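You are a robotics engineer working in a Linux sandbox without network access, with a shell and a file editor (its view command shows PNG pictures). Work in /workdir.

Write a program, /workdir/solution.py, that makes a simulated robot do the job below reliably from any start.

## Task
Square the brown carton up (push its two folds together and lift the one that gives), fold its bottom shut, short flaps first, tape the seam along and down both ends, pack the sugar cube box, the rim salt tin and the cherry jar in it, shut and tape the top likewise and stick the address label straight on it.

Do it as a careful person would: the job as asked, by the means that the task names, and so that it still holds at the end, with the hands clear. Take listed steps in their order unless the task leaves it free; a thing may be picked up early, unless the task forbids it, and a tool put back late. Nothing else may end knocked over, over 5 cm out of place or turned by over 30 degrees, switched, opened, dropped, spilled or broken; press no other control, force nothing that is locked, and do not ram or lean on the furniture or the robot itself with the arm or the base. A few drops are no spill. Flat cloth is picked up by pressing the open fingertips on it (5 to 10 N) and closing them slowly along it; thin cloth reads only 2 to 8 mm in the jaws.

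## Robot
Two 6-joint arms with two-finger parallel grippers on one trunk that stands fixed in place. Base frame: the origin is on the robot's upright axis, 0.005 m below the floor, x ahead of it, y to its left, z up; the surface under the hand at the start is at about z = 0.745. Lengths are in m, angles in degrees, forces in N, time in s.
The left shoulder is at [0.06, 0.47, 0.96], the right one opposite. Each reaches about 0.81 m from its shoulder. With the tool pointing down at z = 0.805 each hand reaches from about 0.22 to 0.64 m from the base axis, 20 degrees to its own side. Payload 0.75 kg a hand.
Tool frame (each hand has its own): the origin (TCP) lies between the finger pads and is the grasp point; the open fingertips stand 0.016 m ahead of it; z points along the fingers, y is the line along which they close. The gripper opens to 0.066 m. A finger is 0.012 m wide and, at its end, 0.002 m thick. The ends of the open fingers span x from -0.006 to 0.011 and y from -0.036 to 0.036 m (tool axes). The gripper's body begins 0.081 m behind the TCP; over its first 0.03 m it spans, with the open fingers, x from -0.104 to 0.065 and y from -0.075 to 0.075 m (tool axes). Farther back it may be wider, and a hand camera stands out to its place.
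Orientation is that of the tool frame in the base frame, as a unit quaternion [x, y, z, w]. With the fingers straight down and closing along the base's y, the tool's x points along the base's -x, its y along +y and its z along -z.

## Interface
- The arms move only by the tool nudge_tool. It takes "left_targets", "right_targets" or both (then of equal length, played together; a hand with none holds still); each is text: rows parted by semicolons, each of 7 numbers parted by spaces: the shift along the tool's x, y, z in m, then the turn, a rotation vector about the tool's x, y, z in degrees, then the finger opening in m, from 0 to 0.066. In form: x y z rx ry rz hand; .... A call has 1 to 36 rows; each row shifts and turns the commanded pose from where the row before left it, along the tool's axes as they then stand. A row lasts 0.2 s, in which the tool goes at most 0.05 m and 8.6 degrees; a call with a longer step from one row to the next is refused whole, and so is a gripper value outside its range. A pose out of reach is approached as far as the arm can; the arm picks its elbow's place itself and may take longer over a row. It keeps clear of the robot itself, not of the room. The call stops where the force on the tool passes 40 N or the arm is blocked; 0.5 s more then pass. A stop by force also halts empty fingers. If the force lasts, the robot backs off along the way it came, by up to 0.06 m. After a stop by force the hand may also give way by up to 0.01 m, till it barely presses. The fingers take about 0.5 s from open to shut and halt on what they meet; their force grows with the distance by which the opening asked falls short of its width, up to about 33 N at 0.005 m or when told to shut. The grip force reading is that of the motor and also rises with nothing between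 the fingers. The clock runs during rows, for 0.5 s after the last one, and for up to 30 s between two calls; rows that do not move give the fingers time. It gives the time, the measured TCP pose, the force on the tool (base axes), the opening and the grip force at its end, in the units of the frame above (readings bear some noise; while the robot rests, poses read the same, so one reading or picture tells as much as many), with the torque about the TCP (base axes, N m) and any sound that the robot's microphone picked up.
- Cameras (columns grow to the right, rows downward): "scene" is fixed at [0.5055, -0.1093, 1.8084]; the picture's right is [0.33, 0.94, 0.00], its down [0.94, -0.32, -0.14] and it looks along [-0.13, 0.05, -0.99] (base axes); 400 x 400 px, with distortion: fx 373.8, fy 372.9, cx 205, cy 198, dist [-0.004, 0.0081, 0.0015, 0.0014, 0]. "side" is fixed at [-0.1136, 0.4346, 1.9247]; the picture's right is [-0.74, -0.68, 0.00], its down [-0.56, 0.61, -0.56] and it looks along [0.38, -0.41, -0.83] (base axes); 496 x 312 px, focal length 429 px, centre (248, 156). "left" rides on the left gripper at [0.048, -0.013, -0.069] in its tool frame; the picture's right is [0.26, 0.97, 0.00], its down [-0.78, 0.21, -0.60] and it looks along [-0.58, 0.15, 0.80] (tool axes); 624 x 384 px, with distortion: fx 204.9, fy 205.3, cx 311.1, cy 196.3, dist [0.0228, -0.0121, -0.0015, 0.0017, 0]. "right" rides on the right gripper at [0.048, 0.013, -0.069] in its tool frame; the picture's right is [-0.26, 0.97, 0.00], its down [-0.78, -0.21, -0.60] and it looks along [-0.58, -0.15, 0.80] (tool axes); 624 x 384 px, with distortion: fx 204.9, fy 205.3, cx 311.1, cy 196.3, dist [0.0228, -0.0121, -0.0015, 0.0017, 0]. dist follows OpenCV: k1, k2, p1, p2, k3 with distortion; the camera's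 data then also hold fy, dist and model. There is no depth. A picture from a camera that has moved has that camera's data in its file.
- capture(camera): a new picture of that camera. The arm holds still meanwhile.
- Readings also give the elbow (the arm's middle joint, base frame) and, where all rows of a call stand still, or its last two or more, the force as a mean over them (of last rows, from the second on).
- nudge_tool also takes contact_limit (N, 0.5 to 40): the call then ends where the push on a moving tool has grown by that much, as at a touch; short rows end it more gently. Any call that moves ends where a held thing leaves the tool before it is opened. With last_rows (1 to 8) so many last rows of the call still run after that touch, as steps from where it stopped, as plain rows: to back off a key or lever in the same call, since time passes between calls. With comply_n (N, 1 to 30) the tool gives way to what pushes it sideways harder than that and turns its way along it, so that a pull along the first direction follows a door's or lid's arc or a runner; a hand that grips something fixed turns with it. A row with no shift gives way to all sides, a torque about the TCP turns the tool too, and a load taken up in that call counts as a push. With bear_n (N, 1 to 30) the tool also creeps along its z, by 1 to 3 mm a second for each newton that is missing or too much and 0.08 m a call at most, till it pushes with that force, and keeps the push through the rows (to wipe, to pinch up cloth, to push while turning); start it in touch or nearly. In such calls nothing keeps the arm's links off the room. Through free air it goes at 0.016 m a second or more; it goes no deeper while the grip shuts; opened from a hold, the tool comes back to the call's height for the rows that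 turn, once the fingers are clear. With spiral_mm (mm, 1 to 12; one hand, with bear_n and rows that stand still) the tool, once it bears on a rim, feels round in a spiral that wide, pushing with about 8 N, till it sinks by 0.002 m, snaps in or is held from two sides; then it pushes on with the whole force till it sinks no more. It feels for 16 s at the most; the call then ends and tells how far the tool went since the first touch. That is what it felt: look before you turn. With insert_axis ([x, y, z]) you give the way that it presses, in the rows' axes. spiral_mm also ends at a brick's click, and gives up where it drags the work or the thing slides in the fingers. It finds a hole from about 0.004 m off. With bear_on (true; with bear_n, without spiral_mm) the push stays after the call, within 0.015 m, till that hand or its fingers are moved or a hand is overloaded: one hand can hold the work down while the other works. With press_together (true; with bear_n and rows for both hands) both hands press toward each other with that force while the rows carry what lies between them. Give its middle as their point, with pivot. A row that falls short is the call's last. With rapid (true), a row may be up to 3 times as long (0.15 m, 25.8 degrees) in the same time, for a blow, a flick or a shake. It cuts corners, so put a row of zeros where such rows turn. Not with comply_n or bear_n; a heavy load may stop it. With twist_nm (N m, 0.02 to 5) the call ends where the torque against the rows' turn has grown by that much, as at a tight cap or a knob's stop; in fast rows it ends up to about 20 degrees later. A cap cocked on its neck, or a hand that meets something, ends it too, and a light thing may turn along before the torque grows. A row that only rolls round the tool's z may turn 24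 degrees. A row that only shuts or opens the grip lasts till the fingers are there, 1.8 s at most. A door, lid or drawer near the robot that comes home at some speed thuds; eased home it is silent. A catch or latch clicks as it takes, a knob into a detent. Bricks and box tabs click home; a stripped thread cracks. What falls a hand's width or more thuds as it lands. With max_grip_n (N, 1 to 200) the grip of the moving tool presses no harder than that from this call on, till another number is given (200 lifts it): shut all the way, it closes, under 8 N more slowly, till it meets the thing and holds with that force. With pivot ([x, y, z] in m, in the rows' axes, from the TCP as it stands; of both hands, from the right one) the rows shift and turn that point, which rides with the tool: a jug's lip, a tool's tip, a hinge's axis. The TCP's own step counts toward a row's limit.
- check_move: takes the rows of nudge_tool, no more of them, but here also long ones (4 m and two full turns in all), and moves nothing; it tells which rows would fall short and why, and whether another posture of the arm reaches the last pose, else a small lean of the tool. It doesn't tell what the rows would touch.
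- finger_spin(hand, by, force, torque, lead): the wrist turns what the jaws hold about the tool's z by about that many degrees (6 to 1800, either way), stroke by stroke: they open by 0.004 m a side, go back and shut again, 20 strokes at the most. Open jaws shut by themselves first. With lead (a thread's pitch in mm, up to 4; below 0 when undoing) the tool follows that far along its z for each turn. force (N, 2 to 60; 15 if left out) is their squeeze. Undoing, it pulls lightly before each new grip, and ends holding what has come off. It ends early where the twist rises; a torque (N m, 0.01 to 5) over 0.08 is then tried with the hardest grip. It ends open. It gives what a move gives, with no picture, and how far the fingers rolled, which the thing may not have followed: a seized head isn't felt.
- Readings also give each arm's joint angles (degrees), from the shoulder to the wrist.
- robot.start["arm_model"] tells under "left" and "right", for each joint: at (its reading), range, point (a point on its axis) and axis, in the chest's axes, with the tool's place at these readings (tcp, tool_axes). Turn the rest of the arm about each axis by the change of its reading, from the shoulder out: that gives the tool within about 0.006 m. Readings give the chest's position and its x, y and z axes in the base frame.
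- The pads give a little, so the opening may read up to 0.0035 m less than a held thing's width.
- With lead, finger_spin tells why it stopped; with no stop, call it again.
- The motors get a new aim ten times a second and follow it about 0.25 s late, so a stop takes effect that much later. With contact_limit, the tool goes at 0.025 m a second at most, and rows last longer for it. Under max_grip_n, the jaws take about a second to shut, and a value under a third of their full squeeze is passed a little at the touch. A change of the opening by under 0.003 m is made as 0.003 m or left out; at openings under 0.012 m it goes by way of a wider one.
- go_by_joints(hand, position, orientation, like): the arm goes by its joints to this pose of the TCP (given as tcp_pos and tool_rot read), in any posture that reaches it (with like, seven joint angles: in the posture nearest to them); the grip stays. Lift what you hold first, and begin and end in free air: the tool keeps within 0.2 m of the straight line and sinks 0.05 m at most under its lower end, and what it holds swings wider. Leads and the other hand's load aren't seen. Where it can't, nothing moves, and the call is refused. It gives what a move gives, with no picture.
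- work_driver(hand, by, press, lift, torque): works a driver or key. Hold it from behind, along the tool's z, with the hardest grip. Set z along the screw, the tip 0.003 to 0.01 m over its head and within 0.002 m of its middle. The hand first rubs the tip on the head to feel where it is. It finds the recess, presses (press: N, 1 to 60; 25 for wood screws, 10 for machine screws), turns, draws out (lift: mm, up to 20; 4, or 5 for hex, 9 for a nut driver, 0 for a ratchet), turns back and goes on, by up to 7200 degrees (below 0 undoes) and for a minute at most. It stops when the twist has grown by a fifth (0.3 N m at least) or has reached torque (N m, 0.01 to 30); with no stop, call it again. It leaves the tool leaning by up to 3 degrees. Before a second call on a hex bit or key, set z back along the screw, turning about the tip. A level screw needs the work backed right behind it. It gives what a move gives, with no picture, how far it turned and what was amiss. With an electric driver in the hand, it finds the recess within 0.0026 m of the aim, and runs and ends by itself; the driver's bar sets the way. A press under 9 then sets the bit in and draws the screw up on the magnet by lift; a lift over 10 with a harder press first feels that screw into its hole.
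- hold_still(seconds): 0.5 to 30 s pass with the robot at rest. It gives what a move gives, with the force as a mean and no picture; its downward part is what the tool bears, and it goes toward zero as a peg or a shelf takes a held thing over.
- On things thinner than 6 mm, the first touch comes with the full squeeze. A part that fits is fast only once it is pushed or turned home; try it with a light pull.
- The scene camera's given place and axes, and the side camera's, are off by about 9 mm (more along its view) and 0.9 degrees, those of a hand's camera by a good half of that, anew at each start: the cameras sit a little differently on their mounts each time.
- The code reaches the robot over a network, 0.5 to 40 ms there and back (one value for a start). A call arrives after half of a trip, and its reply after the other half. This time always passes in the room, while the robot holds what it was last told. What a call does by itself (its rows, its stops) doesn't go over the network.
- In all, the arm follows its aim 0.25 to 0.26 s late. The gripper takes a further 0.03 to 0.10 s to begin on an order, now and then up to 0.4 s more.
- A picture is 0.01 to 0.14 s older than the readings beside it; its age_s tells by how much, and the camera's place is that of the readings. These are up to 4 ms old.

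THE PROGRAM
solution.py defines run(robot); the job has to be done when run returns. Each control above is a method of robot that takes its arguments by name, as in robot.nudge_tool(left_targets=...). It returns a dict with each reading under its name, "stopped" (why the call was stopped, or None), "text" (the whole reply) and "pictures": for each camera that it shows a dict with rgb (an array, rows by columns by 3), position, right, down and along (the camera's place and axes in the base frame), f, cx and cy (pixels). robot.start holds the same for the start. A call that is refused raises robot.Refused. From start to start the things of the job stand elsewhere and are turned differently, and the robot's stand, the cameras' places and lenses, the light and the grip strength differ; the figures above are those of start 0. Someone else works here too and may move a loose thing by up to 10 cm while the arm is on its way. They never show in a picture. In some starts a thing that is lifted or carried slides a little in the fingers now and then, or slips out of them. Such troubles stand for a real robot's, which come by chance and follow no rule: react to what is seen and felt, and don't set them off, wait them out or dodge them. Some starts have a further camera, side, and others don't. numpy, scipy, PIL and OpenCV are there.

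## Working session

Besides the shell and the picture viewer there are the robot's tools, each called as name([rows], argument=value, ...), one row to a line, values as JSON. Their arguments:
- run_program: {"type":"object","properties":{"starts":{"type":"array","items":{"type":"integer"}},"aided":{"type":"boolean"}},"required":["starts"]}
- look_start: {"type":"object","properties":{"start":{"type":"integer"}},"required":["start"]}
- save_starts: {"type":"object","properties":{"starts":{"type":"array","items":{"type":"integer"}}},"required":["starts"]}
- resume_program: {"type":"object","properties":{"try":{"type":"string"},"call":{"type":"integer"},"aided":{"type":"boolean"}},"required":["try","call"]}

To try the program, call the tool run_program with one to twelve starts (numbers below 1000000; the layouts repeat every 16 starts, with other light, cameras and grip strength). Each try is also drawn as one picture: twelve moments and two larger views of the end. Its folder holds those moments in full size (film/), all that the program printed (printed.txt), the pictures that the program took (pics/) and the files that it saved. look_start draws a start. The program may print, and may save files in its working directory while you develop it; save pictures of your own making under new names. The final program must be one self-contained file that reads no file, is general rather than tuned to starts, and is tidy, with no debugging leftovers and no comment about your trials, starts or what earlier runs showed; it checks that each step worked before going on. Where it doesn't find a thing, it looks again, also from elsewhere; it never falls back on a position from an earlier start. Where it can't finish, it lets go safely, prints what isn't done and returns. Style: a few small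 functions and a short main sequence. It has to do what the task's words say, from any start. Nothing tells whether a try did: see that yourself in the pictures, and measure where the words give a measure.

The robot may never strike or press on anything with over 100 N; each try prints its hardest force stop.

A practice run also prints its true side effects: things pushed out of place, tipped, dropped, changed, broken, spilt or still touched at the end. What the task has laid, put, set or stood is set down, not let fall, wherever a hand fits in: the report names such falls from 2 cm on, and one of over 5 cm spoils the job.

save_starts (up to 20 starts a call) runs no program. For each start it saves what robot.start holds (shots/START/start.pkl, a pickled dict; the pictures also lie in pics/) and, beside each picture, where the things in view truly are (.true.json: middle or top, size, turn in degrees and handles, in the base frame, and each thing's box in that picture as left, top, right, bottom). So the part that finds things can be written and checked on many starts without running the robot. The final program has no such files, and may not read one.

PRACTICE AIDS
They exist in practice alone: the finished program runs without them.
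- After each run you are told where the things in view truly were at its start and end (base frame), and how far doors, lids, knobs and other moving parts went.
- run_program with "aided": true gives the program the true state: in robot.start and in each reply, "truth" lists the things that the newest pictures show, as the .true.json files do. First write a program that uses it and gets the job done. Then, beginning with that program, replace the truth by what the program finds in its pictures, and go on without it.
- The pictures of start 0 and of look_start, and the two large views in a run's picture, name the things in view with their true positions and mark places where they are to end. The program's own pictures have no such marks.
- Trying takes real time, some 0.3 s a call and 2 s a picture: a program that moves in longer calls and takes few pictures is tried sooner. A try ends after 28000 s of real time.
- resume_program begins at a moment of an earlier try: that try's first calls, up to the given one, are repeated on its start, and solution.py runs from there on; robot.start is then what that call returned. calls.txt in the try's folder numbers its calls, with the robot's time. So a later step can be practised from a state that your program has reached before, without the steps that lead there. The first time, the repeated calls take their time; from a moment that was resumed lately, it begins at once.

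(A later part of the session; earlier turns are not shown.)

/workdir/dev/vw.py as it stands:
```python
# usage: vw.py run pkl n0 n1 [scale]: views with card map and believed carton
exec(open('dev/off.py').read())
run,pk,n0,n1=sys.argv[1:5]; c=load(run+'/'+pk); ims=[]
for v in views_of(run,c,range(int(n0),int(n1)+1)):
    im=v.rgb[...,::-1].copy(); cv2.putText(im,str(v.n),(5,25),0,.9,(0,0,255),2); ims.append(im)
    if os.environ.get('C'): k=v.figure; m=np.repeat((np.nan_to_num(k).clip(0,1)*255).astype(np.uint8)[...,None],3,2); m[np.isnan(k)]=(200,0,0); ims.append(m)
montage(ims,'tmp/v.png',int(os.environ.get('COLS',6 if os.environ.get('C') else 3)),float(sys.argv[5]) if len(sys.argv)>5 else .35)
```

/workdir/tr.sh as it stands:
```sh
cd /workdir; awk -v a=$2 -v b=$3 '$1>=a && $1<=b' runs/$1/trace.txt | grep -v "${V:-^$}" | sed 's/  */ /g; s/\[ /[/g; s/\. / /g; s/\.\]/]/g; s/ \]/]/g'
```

```bash
cd /workdir && cat src/60_pack.py src/90_main.py; cat dev/hooks.py; cat fl.sh lg.sh g.sh
```

```text
# ---------------------------------------------------------------- the goods

SLOTS = {"sugar": (0.001, [(0, 76), (180, 76)]), "tin": (-0.081, [(0, 115), (180, 53)]), "jar": (0.082, [(180, 115), (0, 53)])}


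def grasp_of(good, yaw, dip):
    return tips(0.013 * heading(yaw, dip) * (1, 1, 0) + (good.boxes[0, 1, 2] / 2 - 0.007) * Z, yaw, dip)


def bearings(good):
    """The directions from which a good fits between the fingers."""
    return range(0, 360, 30 if good.round else 180)


def reach_good(rig, arm, good, yaw, dip, hold, route, opening=OPEN):
    """Looks at a good from close by, in a posture that suits a route, and goes on to a hold on it."""
    arm.grip = OPEN
    rig.park(rig.arms[arm is rig.left])
    rig.enter({arm: [good.pose @ tips(0.12 * Z - 0.04 * heading(yaw), yaw, min(dip, 90)), good.pose @ hold, *route]})
    rig.confirm(arm, good)
    arm.grip = opening
    rig.move({arm: [good.pose @ hold @ shift(z=-0.055), good.pose @ hold]})


def drag_good(rig, good, end, side, yaw, dip):
    """Slides a good over the table under the fingertips."""
    arm, (reach, _, height) = rig.arms[side], good.boxes[0, 1]
    poses, hold = [between(good.pose, end, share) for share in (0.25, 0.5, 0.75, 1)], tips(height * Z, yaw, dip)
    rig.fill(np.vstack([apply(pose, good.points) for pose in poses]))
    route = [pose @ hold for pose in poses]
    reach_good(rig, arm, good, yaw, dip, hold, route, 2 * reach - 0.03)
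    rig.bear(arm, 6)
    rig.move({arm: route}, step=0.007, degrees=3)
    rig.bear(arm, 0)
    rig.move({arm: [shift(z=0.07) @ arm.aim]}, step=0.015)


def move_good(rig, good, end, side, yaw, dip, height=0.085):
    """Picks a good up, carries it at some height and sets it down."""
    arm, grasp, (length, width, _) = rig.arms[side], grasp_of(good, yaw, dip), 2 * good.boxes[0, 1]
    rig.stand([end[:3, 3]])

    def route():
        inward = 0.2 * (height - 0.085) * unit((arm.shoulder - good.pose[:3, 3]) * (1, 1, 0))
        return [pose @ grasp for pose in (shift(z=0.085) @ good.pose, shift(*inward + height * Z) @ good.pose, shift(z=height) @ end, end)]

    reach_good(rig, arm, good, yaw, dip, grasp, route())
    rig.settle(arm)
    rig.jaws(arm, width - 0.014, 14)
    arm.taken = arm.q
    arm.load = 0.1, np.c_[apply(inverse(grasp), grid(np.array([0, -0.5, 0.5]) * (length - width), [0], [0.025])), [0.02] * 3]
    for pose in route():
        rig.holds(arm, width - 0.008, width + 0.006, good.name)
        rig.move({arm: [pose]}, step=0.012, degrees=4)
    arm.load = NO_LOAD
    rig.jaws(arm, width + 0.01)
    rig.move({arm: [shift(z=height) @ arm.aim]}, step=0.015)


def remove(rig, motion, *option):
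    motion(rig, *option)


def removals(thing, end):
    """The motions, each with its option, that might take a loose thing to another place on the table."""
    if thing.name == "tape gun":
        return [(shove_gun, thing, end, roll) for roll in (0, 180)]
    turns, end = (0, -40, 40) if thing.round else (0, 180), alike(end, thing.pose)
    lifts = [(move_good, thing, end @ turn(Z, by), side, yaw, dip)
             for dip, yaw, side, by in itertools.product((90, 75, 62), bearings(thing), (0, 1), turns)]
    return lifts + [(drag_good, thing, end, side, yaw + 90, dip) for dip, yaw, side in itertools.product((90, 83), bearings(thing), (0, 1))]


def move_away(cell, thing, near, check, least=-0.004):
    """Moves a loose thing to the place nearest to a pose at which it passes a rehearsed check.

    A good is kept within the left hand's reach if that can be done."""
    def move_it_away(rig, end):
        if thing.name != "tape gun":
            rig.leave(max(0.67 - np.hypot(*(end[:2, 3] - cell.left.shoulder[:2])), least + 0.001))
        rig.fill(apply(end, thing.points))
        rig.stand([end[:3, 3]])
        check(rig, thing.at(end))
        rig.also(remove, removals(thing, end))

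    ends = around(near, span(0.21, 0.03), span(0.12, 0.03), [0] if thing.round else (0, -30, 30))
    end, = choose(cell, move_it_away, zip(ends), cell.besides(thing), least)
    _, _, turned, *_ = perform(cell, remove, removals(thing, end), cell.besides(thing), least)
    thing.pose = end if thing.round else turned
    for arm in cell.arms:
        if not arm.push.any():
            cell.park(arm)


def free(cell, thing, motion, options):
    """Slides a loose thing to where a motion can take it, unless it can as it lies."""
    if not possible(cell, motion, options(thing), cell.besides(thing), 0.003):
        move_away(cell, thing, thing.pose, lambda rig, moved: rig.also(motion, options(moved)))


def make_room(cell, motion, options):
    """Chooses an option for a motion of the carton. If all are cramped, the loose things that can be are moved out of the way."""
    options, loose = list(options), [cell.things[name] for name in ("gun", *SLOTS) if name in cell.things]
    option = possible(cell, motion, options, cell.besides(cell.carton), 0.003)
    while not option:
        option = choose(cell, motion, options, cell.besides(cell.carton, *loose))
        least = min(0.005, rehearse(cell, motion, [option], [])[1] - 0.002)
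        try:
            for thing in loose:
                if not possible(cell, motion, [option], [thing], least):
                    move_away(cell, thing, thing.pose, lambda rig, moved: rehearse(cell, motion, [option], [moved.grown()], least))
        except Cramped:
            loose.remove(thing)
            option = None
    return option


def pack(cell, name, least):
    """Puts a good in its place on the carton's floor."""
    carton, good, (x, leanings) = cell.carton, cell.things[name], SLOTS[name]
    walls = Thing("walls", None, [np.sort(np.array(box) * (side, side, 1), 0) for side in (-1, 1) for box in (
        [(0.122, -WIDE, 0), (LONG, WIDE, 0.196)], [(-LONG, 0.087, 0), (LONG, WIDE, 0.2)])], None).at(carton.pose)
    things = [*cell.besides(good, carton), walls]

    def ways(good):
        return [(good, carton.pose @ place(x, 0, 0.009, facing - yaw), side, yaw, dip, 0.23)
                for (facing, dip), side, yaw in itertools.product(leanings, (1, 0), bearings(good))]

    if not possible(cell, move_good, ways(good), things, least):
        handy = place(0.3, 0.03, good.pose[2, 3], 0 if good.round else 90)
        move_away(cell, good, handy, lambda rig, moved: rig.also(move_good, ways(moved), things), least)
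    perform(cell, move_good, ways(good), things)
    del cell.things[name]
    cell.locate(carton)


def pack_one(cell):
    """Packs the next good that can be got at. If none can, the carton is slid aside, and then the good itself."""
    def lifts(good):
        return itertools.product([good], [good.pose], (0, 1), bearings(good), (90, 75, 62))

    def stand_aside(rig, carton):
        require(carton.pose[1, 3] < -0.235, "the carton is near the goods")

    names = [name for name in SLOTS if name in cell.things]
    for (stage, least), name in itertools.product(enumerate((0.004, 0.004, 0.001, -0.004)), names):
        with contextlib.suppress(Cramped):
            if stage == 1:
                bring_carton(cell, ACROSS, stand_aside)
            if stage > 1:
                free(cell, cell.things[name], move_good, lifts)
            return pack(cell, name, least)
    require(not names, "there is no room to take a good")


# ---------------------------------------------------------------- the job

JOB = [("square the carton up", square_up),
       ("fold its bottom shut", stand_on_end, crease, place_for_taping, shut),
       ("tape the bottom", tape),
       ("pack the goods", turn_upright, pack_one, pack_one, pack_one),
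       ("fold the top shut", crease, place_for_taping, shut),
       ("tape the top", tape),
       ("stick the label on", label),
       ("put the tape gun back", return_gun)]


def attempt(cell, step):
    """Tries a step up to five times, letting go and looking again in between."""
    for _ in range(4):
        with contextlib.suppress(Failed):
            return step(cell)
        arms = [cell.right] if step is tape else cell.arms[::-1]
        cell.let_go(*arms)
        require(all(arm.load is NO_LOAD for arm in arms), "a hand cannot set its load down")
        cell.locate(cell.carton, arms=arms)
    step(cell)


def run(robot):
    cell, remaining = Cell(robot), list(JOB)
    try:
        survey(cell)
        while remaining:
            for step in remaining[0][1:]:
                attempt(cell, step)
            remaining.pop(0)
    except Failed as trouble:
        print("Stopped because %s. Not done: %s." % (trouble, ", ".join(words for words, *_ in remaining)))
    cell.let_go(cell.right, cell.left)

# ================= DEV HOOKS
import pickle, os, sys, traceback, time, builtins
np.set_printoptions(precision=3, suppress=True, linewidth=220)
REAL='/runs/' in os.getcwd()
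def print(*a,**k):
    if REAL:
        with open('log.txt','a') as f: builtins.print(*a,**k,file=f)
    else: builtins.print(*a,**k)
class Spy:
    def __init__(s, robot): s.r=robot; s.start=robot.start; s.Refused=robot.Refused; s.n=0; s.H=[]; s.T={}; s.seen(robot.start); s.t=0
    def seen(s,o):
        for t in o.get('truth') or []: s.T[t['name']]=dict(t,n=s.n)
    def __getattr__(s,name):
        f=getattr(s.r,name)
        def call(**kw):
            try: o=f(**kw)
            except s.Refused as e: s.refused=getattr(s.__dict__,'refused',0)+1; raise
            s.n+=1; s.seen(o); s.H+=['%d:'%s.n+l[7:11] for l in o['text'].split('\n') if l.startswith('heard')]; s.t=o.get('time_s',s.t)
            ex=[l for l in o['text'].split('\n') if not l.startswith(('left_','right_','chest','time_s','taken','left joints','right joints','stops so','stopped in','heard: rip','heard: snap'))]
            if ex or o['stopped']: print('  #%d'%s.n,name,o['stopped'],' | '.join(ex)[:260])
            return o
        return call
def fmt(o):
    if isinstance(o,Thing): return o.name.split()[-1]+fmt(o.pose)
    if isinstance(o,np.ndarray) and o.shape==(4,4): return '(%.3f %.3f %.0f)'%(o[0,3],o[1,3],yaw_of(o))
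    if isinstance(o,(tuple,list)): return '['+' '.join(map(fmt,o))+']'
    return '%.3g'%o if isinstance(o,(float,np.floating)) else getattr(o,'__name__',str(o))
def show(rig,*arms,tag=''):
    for a in arms: print('#%d %s %s at'%(rig.robot.n,tag,a.side[0]),a.pose[:3,3],'err',((a.pose-a.aim)[:3,3]*1e3).round(1),'w %.4f'%a.width)
_possible=possible
def possible(cell,motion,options,things,least):
    t=time.time(); o=_possible(cell,motion,options,things,least)
    if o: r=Rehearsal(cell,things,-1); motion(r,*o)
    print(' ?%s %.0fs'%(motion.__name__,time.time()-t),*([fmt(o).replace('carton',''),why(cell,motion,o,things) if 'why' in globals() else 'room %.0f'%(r.room*1e3)] if o else ['no']),end=';'); return o
_choose=choose
def choose(cell,motion,options,things,*a):
    t=time.time(); o=_choose(cell,motion,options,things,*a); r=Rehearsal(cell,things,-1); motion(r,*o)
    print(' plan %s %.0fs room %.0f'%(motion.__name__,time.time()-t,r.room*1e3),fmt(o)); return o
def true_frame(T,age=99999,now=0):
    g=lambda n:(lambda t:t if t and now-t['n']<age else None)(T.get('brown carton '+n if n else 'brown carton'))
    th=[g(n)['now'] for n in('left wall','right wall') if g(n)]+[180-g(n)['now'] for n in ['back wall'] if g(n)]; th=np.radians(th[0]) if th else np.pi/2
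    w=np.array([np.cos(th),np.sin(th),0]); n=np.array([np.sin(th),-np.cos(th),0])
    M={'front':(-.085*w-.002*Y,-Y,.0555),'back':(.085*w+.002*Y,Y,.0555),'left':(-.12*X-.002*n,-n,.0515),'right':(.12*X+.002*n,n,.0515)}; a=[];b=[]
    for k,(p,o,h) in M.items():
        t=g('' if k=='front' else k+' wall')
        if t: a.append(p); b.append(t['centre'])
        for e,s in(('bottom',1),('top',-1)):
            t=g('%s %s flap'%(k,e))
            if t: a.append(p+s*h*Z); b.append(t['pivot'])
    if len(a)<3: return None,0,''
    a,b=np.array(a),np.array(b); R_=Rotation.align_vectors(b-b.mean(0),a-a.mean(0))[0].as_matrix(); K=shift(*(b.mean(0)-R_@a.mean(0))); K[:3,:3]=R_
    fl=' | '.join(' '.join('%d'%g('%s %s flap'%(k,e))['now'] if g('%s %s flap'%(k,e)) else '?' for k in('left','right','front','back')) for e in('bottom','top'))
    return K,np.degrees(th),fl
def report(cell,tag,age=4):
    r=cell.robot; K,th,fl=true_frame(r.T,age,r.n); c=cell.carton; txt=''
    if K is not None:
        if isinstance(c,Carton):
            E=inverse(c.pose)@K; d=E[:3,3]-c.stance[:3,3]; txt='err %s yaw %.1f roll %.0f tilt %.1f'%((d*1e3).round(),yaw_of(E),np.degrees(np.arctan2(E[2,1],E[2,2])),np.degrees(E[2,0]))
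        else:
            t=r.T['brown carton']; txt='err %s yaw %.1f'%(((apply(inverse(c.pose),t['centre'])-[0,0,.002])*1e3).round(),t['yaw']+90-yaw_of(c.pose))
        txt+=' th %.0f fl %s'%(th,fl)
    print('#%d'%r.n,tag,txt,*r.H); r.H=[]
def fingers(cell,tag,*arms):
    if not(REAL and isinstance(cell,Cell)): return
    r=cell.robot; r.capture(camera='side' if 'side' in CAMS else 'scene'); K,th,fl=true_frame(r.T,1,r.n)
    if K is None: return print(tag,'unseen')
    E=inverse(cell.carton.pose)@K
    print('#%d'%r.n,tag,'roll %.0f th %.0f'%(np.degrees(np.arctan2(E[2,1],E[2,2])),th),*['%s%s f%.0f'%(a.side[0],(apply(inverse(K)@a.pose,[(0,s*a.width/2,.016) for s in ((-1,1) if a.width>.005 else [0])])*1e3).round().ravel(),np.linalg.norm(a.force)) for a in arms],'lag %.0f'%(1e3*sum(abs((a.aim-a.pose)[:3,3]@K[:3,0]) for a in arms)))
def truth_locate(cell,*shapes,**k):
    if not REAL: cell.carton=shapes[0]; return shapes[0]
    r=cell.robot; r.capture(camera='side' if 'side' in CAMS else 'scene'); K,th,fl=true_frame(r.T,1,r.n); c=min(shapes,key=lambda s:abs(abs(K[2,2])-abs(s.stance[2,2])))
    c.pose=place(*K[:2,3],c.pose[2,3],yaw_of(K)); cell.carton=c; report(cell,'TL',1); return c
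def peek(cell,tag='',*arms):
    if REAL and isinstance(cell,Cell):
        cell.robot.capture(camera='side' if 'side' in CAMS else 'scene'); report(cell,'  '+tag+' '+' '.join(a.side[0]+str((((inverse(cell.carton.pose)@a.pose)-(inverse(cell.carton.pose)@a.aim))[:3,3]*1e3).round()) for a in arms),1)
_play=Rig.play
def play(s,paths,**o):
    def tr():
        if REAL:
            with open('trace.txt','a') as f: builtins.print(s.robot.n,[x.name for x in traceback.extract_stack() if x.name not in('play','tr','move','<module>')][-1][:12],*['%s%s e%s f%s w%.1f'%(a.side[0],(a.pose[:3,3]*1e3).round().astype(int),((a.pose-a.aim)[:3,3]*1e3).round(1),a.force.round().astype(int),a.width*1e3) for a in s.arms if a in paths or np.abs(a.pose-a.aim)[:3,3].max()>.004],file=f)
            with open('joints.pkl','ab') as f: pickle.dump([(s.robot.n,a.side,a.goal,a.reading,a.drift,a.force,a.offset,a.load[0],a.push) for a in paths],f)
    try: _play(s,paths,**o)
    finally: tr()
Rig.play=play
_touch=Cell.touch_table
def touch_table(s,a): z=a.shoulder[2]; _touch(s,a); print('  touch %s %.1f'%(a.side[0],(z-a.shoulder[2])*1e3),end='')
Cell.touch_table=touch_table
CAMS=[]; HITS=[]
_fit=fit_carton
def fit_carton(v,c): o=_fit(v,c); HITS.append(int(o[2])); return o
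_locate=Cell.locate
def locate(cell,*shapes,**k):
    HITS.clear(); was=shapes[0].pose
    try: return _locate(cell,*shapes,**k)
    finally: save(cell,'loc%d'%cell.robot.n,0); report(cell,'LOC %s moved %s skew %.0f hits %s'%(fmt(cell.carton.pose),fmt(inverse(was)@cell.carton.pose),getattr(cell.carton,'skew',0),HITS))
Cell.locate=locate
_shows=Cell.shows
def shows(s,m): o=_shows(s,m); print('  shows %.2f'%search.score); return o
Cell.shows=shows
_search=search
def search(*a): o=_search(*a); search.score=o[1]; return o
_spot=Thing.spot
TRUE={'flat carton':('brown carton',90),'label feeder':('address label',90),'tape gun':('red tape gun',0),'leaflet':('leaflet',90)}
def spot(s,views,near,reach,*a):
    ok=_spot(s,views,near,reach,*a); n,dy=TRUE.get(s.name,(s.name,0)); t=SPY[0].T.get(n) if SPY else None
    print('  spot',s.name.split()[-1],'%.2f'%search.score,fmt(s.pose) if ok else 'NO',*([((s.pose[:2,3]-t['centre'][:2])*1e3).round(),'%.0f'%wrap(yaw_of(s.pose)-t['yaw']-dy) if len(s.yaws)>1 else ''] if t and ok else []),end=';' if reach>.21 else '\n'); return ok
Thing.spot=spot; SPY=[]
_look=Camera.look
def look(s,robot):
    rgb=robot.capture(camera=s.name)['pictures'][s.name]['rgb']; v=View(s,rgb)
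    if REAL:
        with open('views.pkl','ab') as f: pickle.dump((robot.n,s.name,v.reading,v.pose,cv2.imencode('.png',rgb)[1]),f)
    return v
Camera.look=look
class _P(pickle.Pickler):
    def persistent_id(s,o): return o.__name__ if isinstance(o,type) and o in (Cell,Arm,Camera,Thing,Carton) else 'robot' if isinstance(o,(Spy,View)) else None
class _U(pickle.Unpickler):
    def persistent_load(s,n): return globals().get(n)
def save(cell,name,say=1):
    if REAL: _P(open(name+'.pkl','wb')).dump((cell.robot.n,list(CAMS),cell))
    if REAL and say: print('SAVED',name,'@',cell.robot.n,'t %.0f real %.0f'%(cell.robot.t,time.time()-T0))
def load(path,robot=None):
    n,cams,cell=_U(open('/workdir/runs/'+path+'.pkl','rb')).load(); CAMS[:]=cams; cell.robot=robot
    if robot: robot.n=n
    c=cell.carton; cell.views=[]
    if isinstance(c,Carton): cell.carton=Carton(c.pose,c.roll,*c.ends); cell.carton.skew=c.skew
    k=int(path.split('start')[1].split('/')[0]); TB=pickle.load(open('/workdir/dev/tables.pkl','rb'))
    if int(path[:3])<116: cell.table=TB.get(k,TB[k%16])
    fresh={t.name:t for t in known_things().values()}
    for t in cell.besides():
        if t.name in fresh: t.marks,t.boxes,t.yaws,t.round=fresh[t.name].marks,fresh[t.name].boxes,fresh[t.name].yaws,fresh[t.name].round
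    return cell
T0=time.time()
def steps(robot,path,*todo):
    cell=begin(robot,path)
    try:
        for f in todo: f(cell); save(cell,'%s%d'%(f.__name__.strip('<>'),cell.robot.n))
    except Failed as e: print('FAILED',e,[f.name for f in traceback.extract_tb(e.__traceback__)][1:]); peek(cell); save(cell,'fail')
def begin(robot,path=None):
    spy=Spy(robot); SPY[:]=[spy]
    if path: return load(path,spy)
    CAMS[:]=list(robot.start['pictures']); return Cell(spy)
def probe(cell,tag,a):
    if not REAL: return False
    I=inverse(cell.carton.pose); e=I[:3,:3]@(a.pose-a.aim)[:3,3]
    peek(cell,'%s F%s rot%s'%(tag,(I[:3,:3]@a.force).round(),np.degrees(rotvec(I@a.pose@inverse(I@a.aim))).round()),a); return np.linalg.norm(e)>.012
def gun_true(cell,tag=''):
    if not(REAL and isinstance(cell,Cell)): return
    r=cell.robot
    for cam in ['side']*('side' in CAMS)+['scene','right']:
        r.capture(camera=cam); t=r.T.get('red tape gun')
        if t and t['n']==r.n: break
    else: return print('gun unseen')
    I=GUN_GRASP@inverse(cell.right.pose); a=apply(I,t['centre']); d=a-apply(I,t['handles'][0])
    S=GUN_GRASP@cell.right.held; print('#%d gun'%r.n,tag,'believed',(apply(S,(0,0,.029))*1e3).round(),'%.1f'%np.degrees(np.arcsin(S[2,0])),'true',(a*1e3).round(),'in %.1f out %.1f w %.1f'%(np.degrees(np.arctan2(d[1],np.hypot(d[0],d[2])))-11.2,np.degrees(np.arctan2(d[2],d[0])),cell.right.width*1e3))
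def good_true(cell,tag,good,pose):
    if not(REAL and isinstance(cell,Cell)): return
    r=cell.robot
    for cam in ['side']*('side' in CAMS)+['right','left','scene']:
        r.capture(camera=cam); t=r.T.get(good.name)
        if t and t['n']==r.n: return print('#%d'%r.n,tag,good.name[-3:],((apply(inverse(pose),t['centre'])-good.boxes[0].mean(0))*1e3).round(),'yaw %.0f'%wrap(t['yaw']-yaw_of(pose)),'w',*['%.1f'%(a.width*1e3) for a in cell.arms],*r.H)
        if not r.T: return
    print(tag,'unseen')
_move=Rig.move
def move(s,routes,*a,**k):
    _move(s,routes,*a,**k)
    if REAL and isinstance(s,Cell):
        fr=sys._getframe(1); n=fr.f_code.co_name
        if n in('reach','open_flat','bend_past_square','press_front_flap','run_tape') or n=='crease_short_flaps' and routes is fr.f_locals['folding']: peek(s,n[:6],*routes)
        if n=='carry' and len(routes[s.left])>1: fingers(s,'carried',*s.arms)
Rig.move=move
_feel=Cell.feel
def feel(s,steps,*a):
    o=_feel(s,steps,*a)
    if sys._getframe(1).f_code.co_name=='carry': fingers(s,'felt',*s.arms)
    return o
Cell.feel=feel
def _after(name,g):
    f=globals()[name]
    def h(*a): o=f(*a); g(*a); return o
    h.__name__=name; globals()[name]=h
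_after('check_gun',gun_true); _after('move_good',lambda r,g,e,*_:good_true(r,'left',g,e)); _after('drag_good',lambda r,g,e,*_:good_true(r,'dragged',g,e))
# fl.sh RUN : failures per start
cd /workdir; for D in runs/$1_start*; do echo -n "${D##*start}: "; grep -o "FAILED.*\|SAVED [a-z_]*[0-9]*\|Stopped because[^.]*\|#[0-9]* nudge_tool.\{20\}\|#[0-9]* go_by.\{30\}" $D/log.txt | sed "s/SAVED //; s/nudge_tool //; s/'//g; s/perform, //; s/choose, //g; s/place_for_taping/pl/; s/stand_on_end/st/; s/turn_upright/up/; s/square_up/sq/; s/survey37//; s/crease/cr/; s/pack_all/pk/" | tr '\n' ' ' | cut -c1-${W:-700}; echo; done
# lg.sh RUN from to : log between call numbers
cd /workdir; python3 - "$@" <<'P'
import sys,re,glob,os
r=glob.glob('runs/'+sys.argv[1].replace('_','_start'))[0]; a=int(sys.argv[2]) if len(sys.argv)>2 else 0; b=int(sys.argv[3]) if len(sys.argv)>3 else 99999; n=0
for l in open(r+'/log.txt'):
    m=re.search(r'(?:#|@ )(\d+)',l)
    if m: n=int(m[1])
    if not a<=n<=b or (os.environ.get('G') and not re.search(os.environ['G'],l)): continue
    l=re.sub(r' +',' ',l.strip()); l=re.sub(r'\b0\.','.',l).replace('[ ','[').replace('. ',' ').replace('.]',']').replace('carton(','(')
    l=re.sub(r'SAVED (\S+) @ \d+ (t \d+).*',r'=\1 \2',l); l=re.sub(r' \d+:(rip|snap)\S*','',l)
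    if l: print(l[:int(os.environ.get('W',230))])
P
# g.sh path 'step,step' [extra code]
cd /workdir; printf '%b\ndef go(c):\n    for f in (%s,): f(c)\ndef run(robot): steps(robot,"%s",%s)\n' "$3" "$2" "$1" "$2" > dev/rg.py; if [ -n "$DRY" ]; then sh d.sh rg $1; else sh b.sh rg; fi
```

```bash
cd /workdir && W=260 sh lg.sh 117_28 385 563; echo ======; W=260 sh lg.sh 117_31 178 407
```

```text
#389 LOC (.393 -.203 -82) moved (-.000 .010 2) skew 2 hits [230] err [-5 -1 -85] yaw .3 roll 180 tilt .0 th 92 fl 89 89 90 90 | 0 0 0 1
shows .07
=turn_upright389 t 697
?move_good 0s no; plan move_it_away 0s room 12 [(.300 .060 90)]
plan remove 0s room 14 [move_good box(.384 .127 -149) (.300 .060 -90) 0 0 90]
spot box .83 (.384 .126 -149) [3 -3] -1
#406 left box [-3 -3 -1] yaw 1 w 59.8 65.8
plan move_good 0s room 12 [box(.300 .060 -90) (.393 -.204 98) 1 180 76 .23]
spot box .85 (.300 .062 -89) [3 -1] -0
FAILED the hand does not hold the sugar cube box ['pack_one', 'pack', 'perform', 'h', 'move_good', 'holds', 'require']
#421 err [-5 -1 -2] yaw .2 roll -180 tilt .0 th 92 fl 89 89 90 90 | 0 ? 0 1
=fail421 t 752
#438 LOC (.393 -.203 -82) moved (-.000 .000 -0) skew 2 hits [218] err [-5 -1 -2] yaw .4 roll 180 tilt -.0 th 92 fl 89 89 ? 90 | 0 0 0 1
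?move_good 0s [box(.300 .062 -89) (.393 -.204 98) 1 180 76 .23] room 12; plan move_good 0s room 12 [box(.300 .062 -89) (.393 -.204 98) 1 180 76 .23]
spot box .50 (.336 .003 -90) [1 22] -3
spot box .61 (.316 -.022 92) [-19 -3] 179
FAILED the sugar cube box has been moved ['pack_one', 'pack', 'perform', 'h', 'move_good', 'reach_good', 'confirm']
#453 err [-5 -1 -2] yaw .3 roll 180 tilt -.0 th 92 fl 89 ? 90 90 | 0 0 0 1
=fail453 t 800
#470 LOC (.393 -.203 -82) moved (-.000 -.000 -0) skew 2 hits [213] err [-5 -1 -2] yaw .4 roll 180 tilt -.0 th 92 fl 89 89 ? 90 | 0 0 0 1
?move_good 0s no; plan move_it_away 1s room 12 [(.300 .060 90)]
plan remove 0s room 14 [move_good box(.316 -.022 92) (.300 .060 90) 0 180 62]
spot box .53 (.351 -.019 98) [16 ] -175
spot box .60 (.314 -.021 93) [-21 -2] 180
FAILED the sugar cube box has been moved ['pack_one', 'pack', 'move_away', 'perform', 'remove', 'h', 'move_good', 'reach_good', 'confirm']
#485 err [-5 -1 -2] yaw .4 roll 180 tilt -.0 th 92 fl 89 ? ? ? | 0 0 0 1
=fail485 t 843
#502 LOC (.394 -.202 -82) moved (-.000 .001 0) skew 2 hits [228] err [-4 -1 -2] yaw .3 roll 180 tilt -.0 th 92 fl 89 89 ? 90 | 0 0 0 1
?move_good 0s no; plan move_it_away 1s room 12 [(.300 .060 90)]
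plan remove 0s room 14 [move_good box(.314 -.021 93) (.300 .060 90) 0 180 62]
spot box .51 (.352 -.020 97) [17 -1] -176
spot box .63 (.314 -.021 93) [-21 -2] 180
FAILED the sugar cube box has been moved ['pack_one', 'pack', 'move_away', 'perform', 'remove', 'h', 'move_good', 'reach_good', 'confirm']
#517 err [-4 -2 -2] yaw .3 roll 180 tilt -.0 th 92 fl 89 ? ? ? | 0 0 0 1
=fail517 t 884
#534 LOC (.393 -.203 -82) moved (.000 -.001 -0) skew 2 hits [215] err [-5 -1 -2] yaw .4 roll 180 tilt -.0 th 92 fl 89 89 ? 90 | 0 0 0 1
?move_good 0s no; plan move_it_away 1s room 12 [(.300 .060 90)]
plan remove 0s room 14 [move_good box(.314 -.021 93) (.300 .060 90) 0 180 62]
spot box .54 (.352 -.023 96) [17 -4] -177
spot box .63 (.314 -.021 93) [-21 -2] 180
FAILED the sugar cube box has been moved ['pack_one', 'pack', 'move_away', 'perform', 'remove', 'h', 'move_good', 'reach_good', 'confirm']
#549 err [-5 -1 -2] yaw .4 roll 180 tilt -.0 th 92 fl 89 ? ? ? | 0 0 0 1
=fail549 t 925
Stopped because the sugar cube box has been moved Not done: pack the goods, fold the top shut, tape the top, stick the label on, put the tape gun back.
======
#180 LOC (.373 -.187 -79) moved (.002 .001 0) skew 1 hits [193] err [4 -3 -1] yaw -.9 roll 0 tilt .0 th 90 fl 55 55 0 0 | 0 0 1 ?
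=crease180 t 343
?work_on_the_carton 1s [(.400 -.180 -48) 1] room 15; plan slide 0s room 15 [(.373 -.187 -79) (.400 -.180 -48) 1 9 45]
#195 felt roll 0 th 89 l[-125 3 34] f17 r[129 -31 31 129 35 31] f6 lag 4
#197 felt roll 0 th 89 l[-125 2 30] f15 r[130 -25 32 128 41 32] f15 lag 4
#199 carried roll 0 th 89 l[-123 2 32] f14 r[131 -26 33 129 40 33] f21 lag 3
#209 LOC (.400 -.181 -48) moved (.001 -.001 0) skew 2 hits [168] err [- -5 -1] yaw -1.3 roll 0 tilt -.0 th 89 fl 55 55 0 0 | 0 ? 1 0
?close 0s [(.400 -.181 -48)] room 15;=place_for_taping209 t 389
#227 press_ r[-7 1 7] err [9 12 -] yaw 5.2 roll 0 tilt .0 th 92 fl 89 89 78 66 | 0 0 0 ?
#243 LOC (.415 -.175 -41) moved (.006 .015 7) skew -3 hits [137] err [3 -6 -1] yaw -.2 roll 0 tilt -.0 th 92 fl 89 89 90 90 | 0 ? 1 0
=shut243 t 454
?take_gun 0s [gun(.458 -.530 -6)] room 7; spot gun .96 (.460 -.532 -5) [6 5] 1
#255 gun believed [- - 18] -19.9 true [-4 -6 20] in -1.1 out -20.0 w 21.7
FAILED there is no room to run tape ['tape', 'perform', 'choose', 'choose', 'rehearse']
#256 err [3 -6 -] yaw -.2 roll 0 tilt .0 th 92 fl 89 89 90 90 | 0 ? 1 0
=fail256 t 478
#276 LOC (.415 -.175 -41) moved (-.000 .000 -0) skew -3 hits [141] err [3 -6 -1] yaw -.3 roll 0 tilt -.0 th 92 fl 89 89 90 90 | 0 ? 1 0
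?take_gun 0s [gun(.460 -.532 -5)] room 11; spot gun .96 (.461 -.535 -3) [4 5] 1
#288 gun believed [1 - 17] -20.1 true [-4 -7 19] in -1.6 out -20.1 w 21.7
FAILED there is no room to run tape ['tape', 'perform', 'choose', 'choose', 'rehearse']
#289 err [3 -6 -] yaw -.3 roll 0 tilt .0 th 92 fl 89 89 90 90 | 0 ? 1 0
=fail289 t 568
#308 LOC (.415 -.175 -41) moved (.000 .000 -0) skew -3 hits [136] err [3 -7 -1] yaw -.2 roll 0 tilt -.0 th 92 fl 89 89 90 90 | 0 ? 1 0
?take_gun 0s [gun(.461 -.535 -3)] room 15; spot gun .96 (.460 -.532 -1) [2 7] 2
#320 gun believed [ - 18] -19.9 true [-5 -7 19] in -1.5 out -20.1 w 21.7
FAILED there is no room to run tape ['tape', 'perform', 'choose', 'choose', 'rehearse']
#321 err [3 -7 -] yaw -.2 roll 0 tilt .0 th 92 fl 89 89 90 90 | 0 ? 1 0
=fail321 t 652
#339 LOC (.415 -.175 -41) moved (-.000 -.000 0) skew -3 hits [145] err [3 -6 -1] yaw -.3 roll 0 tilt -.0 th 92 fl 89 89 90 90 | 0 ? 1 0
?take_gun 0s [gun(.460 -.532 -1)] room 15; spot gun .96 (.462 -.531 -0) [5 5] 2
#351 gun believed [-1 - 23] -18.2 true [-5 -7 23] in -1.8 out -18.4 w 22.0
plan run_tape 0s room 3 [(.415 -.175 -41) 106 0]
#357 gun believed [-3 - 12] -22.7 true [-2 2 18] in -1.0 out -23.0 w 21.7
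FAILED the right arm does not reach ['tape', 'perform', 'run_tape', 'move', 'move', 'trace']
#358 err [3 -6 -] yaw -.3 roll 0 tilt .0 th 92 fl 89 89 90 90 | 0 ? 1 0
=fail358 t 742
#375 LOC (.415 -.175 -41) moved (.000 .000 0) skew -3 hits [140] err [3 -6 -1] yaw -.4 roll 0 tilt -.0 th 92 fl 90 90 90 90 | 0 ? 1 0
?take_gun 0s [gun(.462 -.531 -0)] room 15; spot gun .94 (.465 -.535 0) [ 8] 2
#387 gun believed [3 - 22] -18.4 true [-1 -7 22] in -1.5 out -18.4 w 22.0
FAILED there is no room to run tape ['tape', 'perform', 'choose', 'choose', 'rehearse']
#388 err [3 -6 -] yaw -.3 roll 0 tilt .0 th 92 fl 90 90 90 90 | 0 ? 1 0
=fail388 t 804
Stopped because there is no room to run tape Not done: tape the bottom, pack the goods, fold the top shut, tape the top, stick the label on, put the tape gun back.
```

```bash
cd /workdir && sh tr.sh 117_start28 410 425 | cut -c1-150; COLS=3 python3 dev/vw.py 117_start28 fail453 410 486 0.7; cat src/22_things.py
```

```text
410 swing l[523 468 1168] e[-1.5 -1.8 7.5] f[-2 -1 -9] w59.8 r[262 -469 1164] e[-0.4 0.6 4.2] f[1 -3 -3] w65.8
411 rise l[523 468 1168] e[-1.5 -1.8 7.5] f[-2 0 -9] w59.8 r[262 -469 1164] e[-0.4 0.6 4.2] f[2 -2 -4] w65.8
412 swing l[523 468 1168] e[-1.5 -1.8 7.5] f[-1 0 -8] w59.8 r[262 -469 1164] e[-0.4 0.6 4.2] f[2 -4 -4] w65.8
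413 rise l[523 468 1168] e[-1.5 -1.8 7.5] f[-2 -1 -8] w59.8 r[262 -469 1164] e[-0.4 0.6 4.2] f[2 -2 -4] w65.8
414 swing l[523 468 1167] e[-1.7 -1.8 7.3] f[-2 0 -8] w59.8 r[295 12 1158] e[-0.9 3.2 2.4] f[-8 -16 -9] w65.8
415 descend l[523 468 1167] e[-1.7 -1.8 7.3] f[-2 -1 -8] w59.8 r[301 22 880] e[0.7 5.4 3.9] f[-8 -16 1] w65.8
418 reach_good l[523 468 1167] e[-1.7 -1.8 7.3] f[-1 -1 -8] w59.8 r[303 67 771] e[3.5 5.7 4.7] f[-9 -20 4] w65.8
419 settle l[523 468 1167] e[-1.7 -1.8 7.3] f[-2 -1 -8] w59.8 r[298 58 765] e[1.8 2.7 -1.4] f[11 24 -8] w65.8
420 jaws l[523 468 1167] e[-1.7 -1.8 7.3] f[-2 0 -8] w59.8 r[297 58 765] e[0.9 3.1 -0.7] f[10 19 -7] w36.7
422 jaws l[523 468 1167] e[-1.7 -1.8 7.3] f[-1 0 -8] w59.8 r[297 58 765] e[0.9 3.1 -0.7] f[9 19 -7] w36.7
423 let_go l[523 468 1167] e[-1.7 -1.8 7.3] f[-3 0 -8] w59.8 r[299 50 804] e[2.6 1.6 -1.5] f[10 21 -7] w36.7
424 rise l[523 468 1167] e[-1.7 -1.8 7.3] f[-2 0 -8] w59.8 r[294 40 1162] e[1.5 0.4 1.8] f[-1 1 -9] w36.7
425 swing l[523 468 1167] e[-1.7 -1.8 7.3] f[-2 0 -7] w59.8 r[618 -446 1167] e[-1.8 1.3 6.6] f[-2 1 -10] w36.7


# ---------------------------------------------------------------- the things of the job

LONG, WIDE, SHUT, UNFOLDED = 0.124, 0.089, 0.0585, 0.142
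FLAT = np.array([(side * x, y, z) for side in (-1, 1) for x, y, z in (
    (0.141, 0.118, 0), (0.141, 0.118, 0.004), (0.137, 0.118, 0.007), (0.141, -0.052, 0.012),
    (0.141, -0.288, 0.013), (0.137, -0.288, 0.007), (0.141, -0.119, 0))])


class Thing:
    """Something on the table: its looks, the boxes that hold it, and its level pose once that is known."""

    def __init__(self, name, marks, boxes, pitch, yaws=ROUND):
        self.name, self.marks, self.boxes, self.pitch, self.yaws = name, marks, np.array(boxes), pitch, np.array(yaws)
        self.pose, self.round = None, yaws is ROUND

    @cached_property
    def points(self):
        return np.vstack([grid(*(np.linspace(low, high, 2 + int((high - low) / 0.05)) for low, high in box.T)) for box in self.boxes])

    def at(self, pose):
        """The same thing, imagined elsewhere."""
        other = copy.copy(self)
        other.pose = pose
        return other

    def grown(self):
        return Thing(self.name, None, self.boxes + [[-0.008], [0.008]], None).at(self.pose)

    def spot(self, views, near, reach, yaw=None):
        """Looks for the thing within some reach of a point of the table, and near a yaw if one is given. False if it is not there."""
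        steps, yaws = span(reach, self.pitch), self.yaws if yaw is None or self.round else yaw + span(20, 10)
        pose, score = search(views, self.marks, near[2], near[0] + steps, near[1] + steps, yaws)
        if score > 0.3:
            self.pose = pose
        return score > 0.3


class Carton(Thing):
    """The squared carton. In its own frame x runs along the seams and z toward the flaps that are next to shut;
    its ends lie `below` and `above` its middle, and it is rolled about x."""

    def __init__(self, pose, roll, below, above):
        self.roll, self.ends, self.skew = roll, (below, above), 0.0
        own = np.r_[grid((-LONG, LONG), (-0.084, 0.084), (0.004 - below, above - 0.004)), grid((-0.119, 0.119), (-WIDE, WIDE), (-below, above))]
        self.stance = shift(z=-apply(turn(X, roll), own)[:, 2].min()) @ turn(X, roll)
        self.corners, self.shear = apply(self.stance, own), np.outer(own[:, 1], X)
        super().__init__("carton", None, [[self.corners.min(0), self.corners.max(0)]], None)
        self.pose = pose

    @property
    def frame(self):
        return self.pose @ self.stance


def known_things():
    drawings = [(u, v, 0) for v, row in ((0.225, (-0.14, -0.043, 0.055, 0.153)), (0.135, (-0.143, -0.045, 0.055)), (0.062, (-0.085, 0.103)))
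                for u in row]
    board = shift(-0.0965) @ turn(Y, -62) @ turn(Z, -90)
    text, seam, handle = line(-0.027, 0.027, 0.0085, 0.034), line(-0.04, 0.04, -0.011, 0.034), line(-0.145, -0.04, -0.019, 0.045)
    things = {
        "flat": Thing("flat carton", [(*border(-0.142, 0.142, -0.29, 0.12, 0, gap), WARM, 0.25) for gap in (0.045, 0.02)],
                      [[(-0.142, -0.29, 0), (0.142, 0.12, 0.013)]], 0.02, range(-48, 49, 8)),
        "sugar": Thing("sugar cube box",
                       [(text, text + 0.011 * Y, RED, 0.12), (text, text - 0.011 * Y, RED, 0.12),
                        (seam + 0.007 * Y, seam, BRIGHT, 0.15), (seam - 0.008 * Y, seam, BRIGHT, 0.15),
                        (seam + 0.031 * Y, seam + 0.049 * Y, None, 0.12),
                        (*border(-0.045, 0.045, -0.025, 0.025, 0.034, 0.003), None, 0.15)],
                       [[(-0.045, -0.025, 0), (0.045, 0.025, 0.034)]], 0.007, range(0, 360, 15)),
        "tin": Thing("rim salt tin",
                     [(arc(0.027, 0.017, 50), arc(0.045, 0, 80), GREEN, 0.25), (arc(0.027, 0.017, 50), arc(0.005, 0.034, 50), GREEN, 0.25),
                      (arc(0.0265, 0.026, 65), arc(0.023, 0.034, 70), GREEN, 0.2), (arc(0.026, 0.009, 65), arc(0.03, 0.001, 75), GREEN, 0.2),
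                      (ring(0.024, 0.034), ring(0.029, 0.034), None, 0.2)],
                     [[(-0.027, -0.027, 0), (0.027, 0.027, 0.034)]], 0.008),
        "jar": Thing("cherry jar",
                     [(ring(0.008, 0.06), ring(0.042, 0.06), YELLOW, 0.5), (ring(0.016, 0.06), ring(0.034, 0.055), YELLOW, 0.5),
                      (ring(0.0205, 0.06), ring(0.0275, 0.056), YELLOW, 0.5)],
                     [[(-0.025, -0.025, 0), (0.025, 0.025, 0.06)]], 0.008),
        "feeder": Thing("label feeder",
                        [(grid([-0.005, 0.02, 0.04], [-0.027, 0.027], [0.075]), grid([-0.005, 0.02, 0.04], [-0.049, 0.049], [0.075]), BRIGHT, 0.8),
                         (grid([0.04], [-0.027, 0, 0.027], [0.075]), grid([0.071], [-0.045, 0, 0.045], [0.075]), BRIGHT, 0.8),
                         (*border(-0.057, 0.057, -0.038, 0.038, 0.075, 0.003), BRIGHT, 0.7)],
                        [[(-0.033, -0.06, 0), (0.085, 0.06, 0.075)], [(-0.057, -0.038, 0.07), (0, 0.038, 0.075)]], 0.01, range(-90, 91, 10)),
        "gun": Thing("tape gun",
                     [(ring(0.018, 0.054, 0.036, 0.008), ring(0.075, 0.054, 0.036, 0.008), RED, 0.35),
                      (np.r_[handle, handle], np.r_[handle - 0.035 * Y, handle + 0.035 * Y], RED, 0.35),
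                      (ring(0.033, 0.054, 0.036, 0.008), ring(0.042, 0.054, 0.036, 0.008), RED - YELLOW, 0.5),
                      (np.r_[handle - 0.007 * Y, handle + 0.007 * Y], np.r_[handle - 0.015 * Y, handle + 0.015 * Y], None, 0.4)],
                     [[(-0.154, -0.03, 0), (-0.02, -0.008, 0.045)], [(-0.022, -0.047, 0), (0.088, 0.063, 0.058)],
                      [(0.07, -0.063, 0), (0.154, 0.01, 0.058)]], 0.015, range(-90, 91, 8)),
        "leaflet": Thing("leaflet", [(apply(board, drawings), apply(board @ shift(*off), drawings), WARM, 0.3)
                                     for off in ((-0.045, 0.04), (0.045, -0.045), (0.05, 0.03), (-0.05, -0.035))],
                         [[(-0.0965 + 0.0235 * i, -0.21, 0), (0.0965, 0.21, 0.0442 * (i + 1))] for i in range(6)], 0.02, range(-40, 41, 8))}
    things["flat"].corners, things["flat"].shear = FLAT, 0 * FLAT
    return things
```

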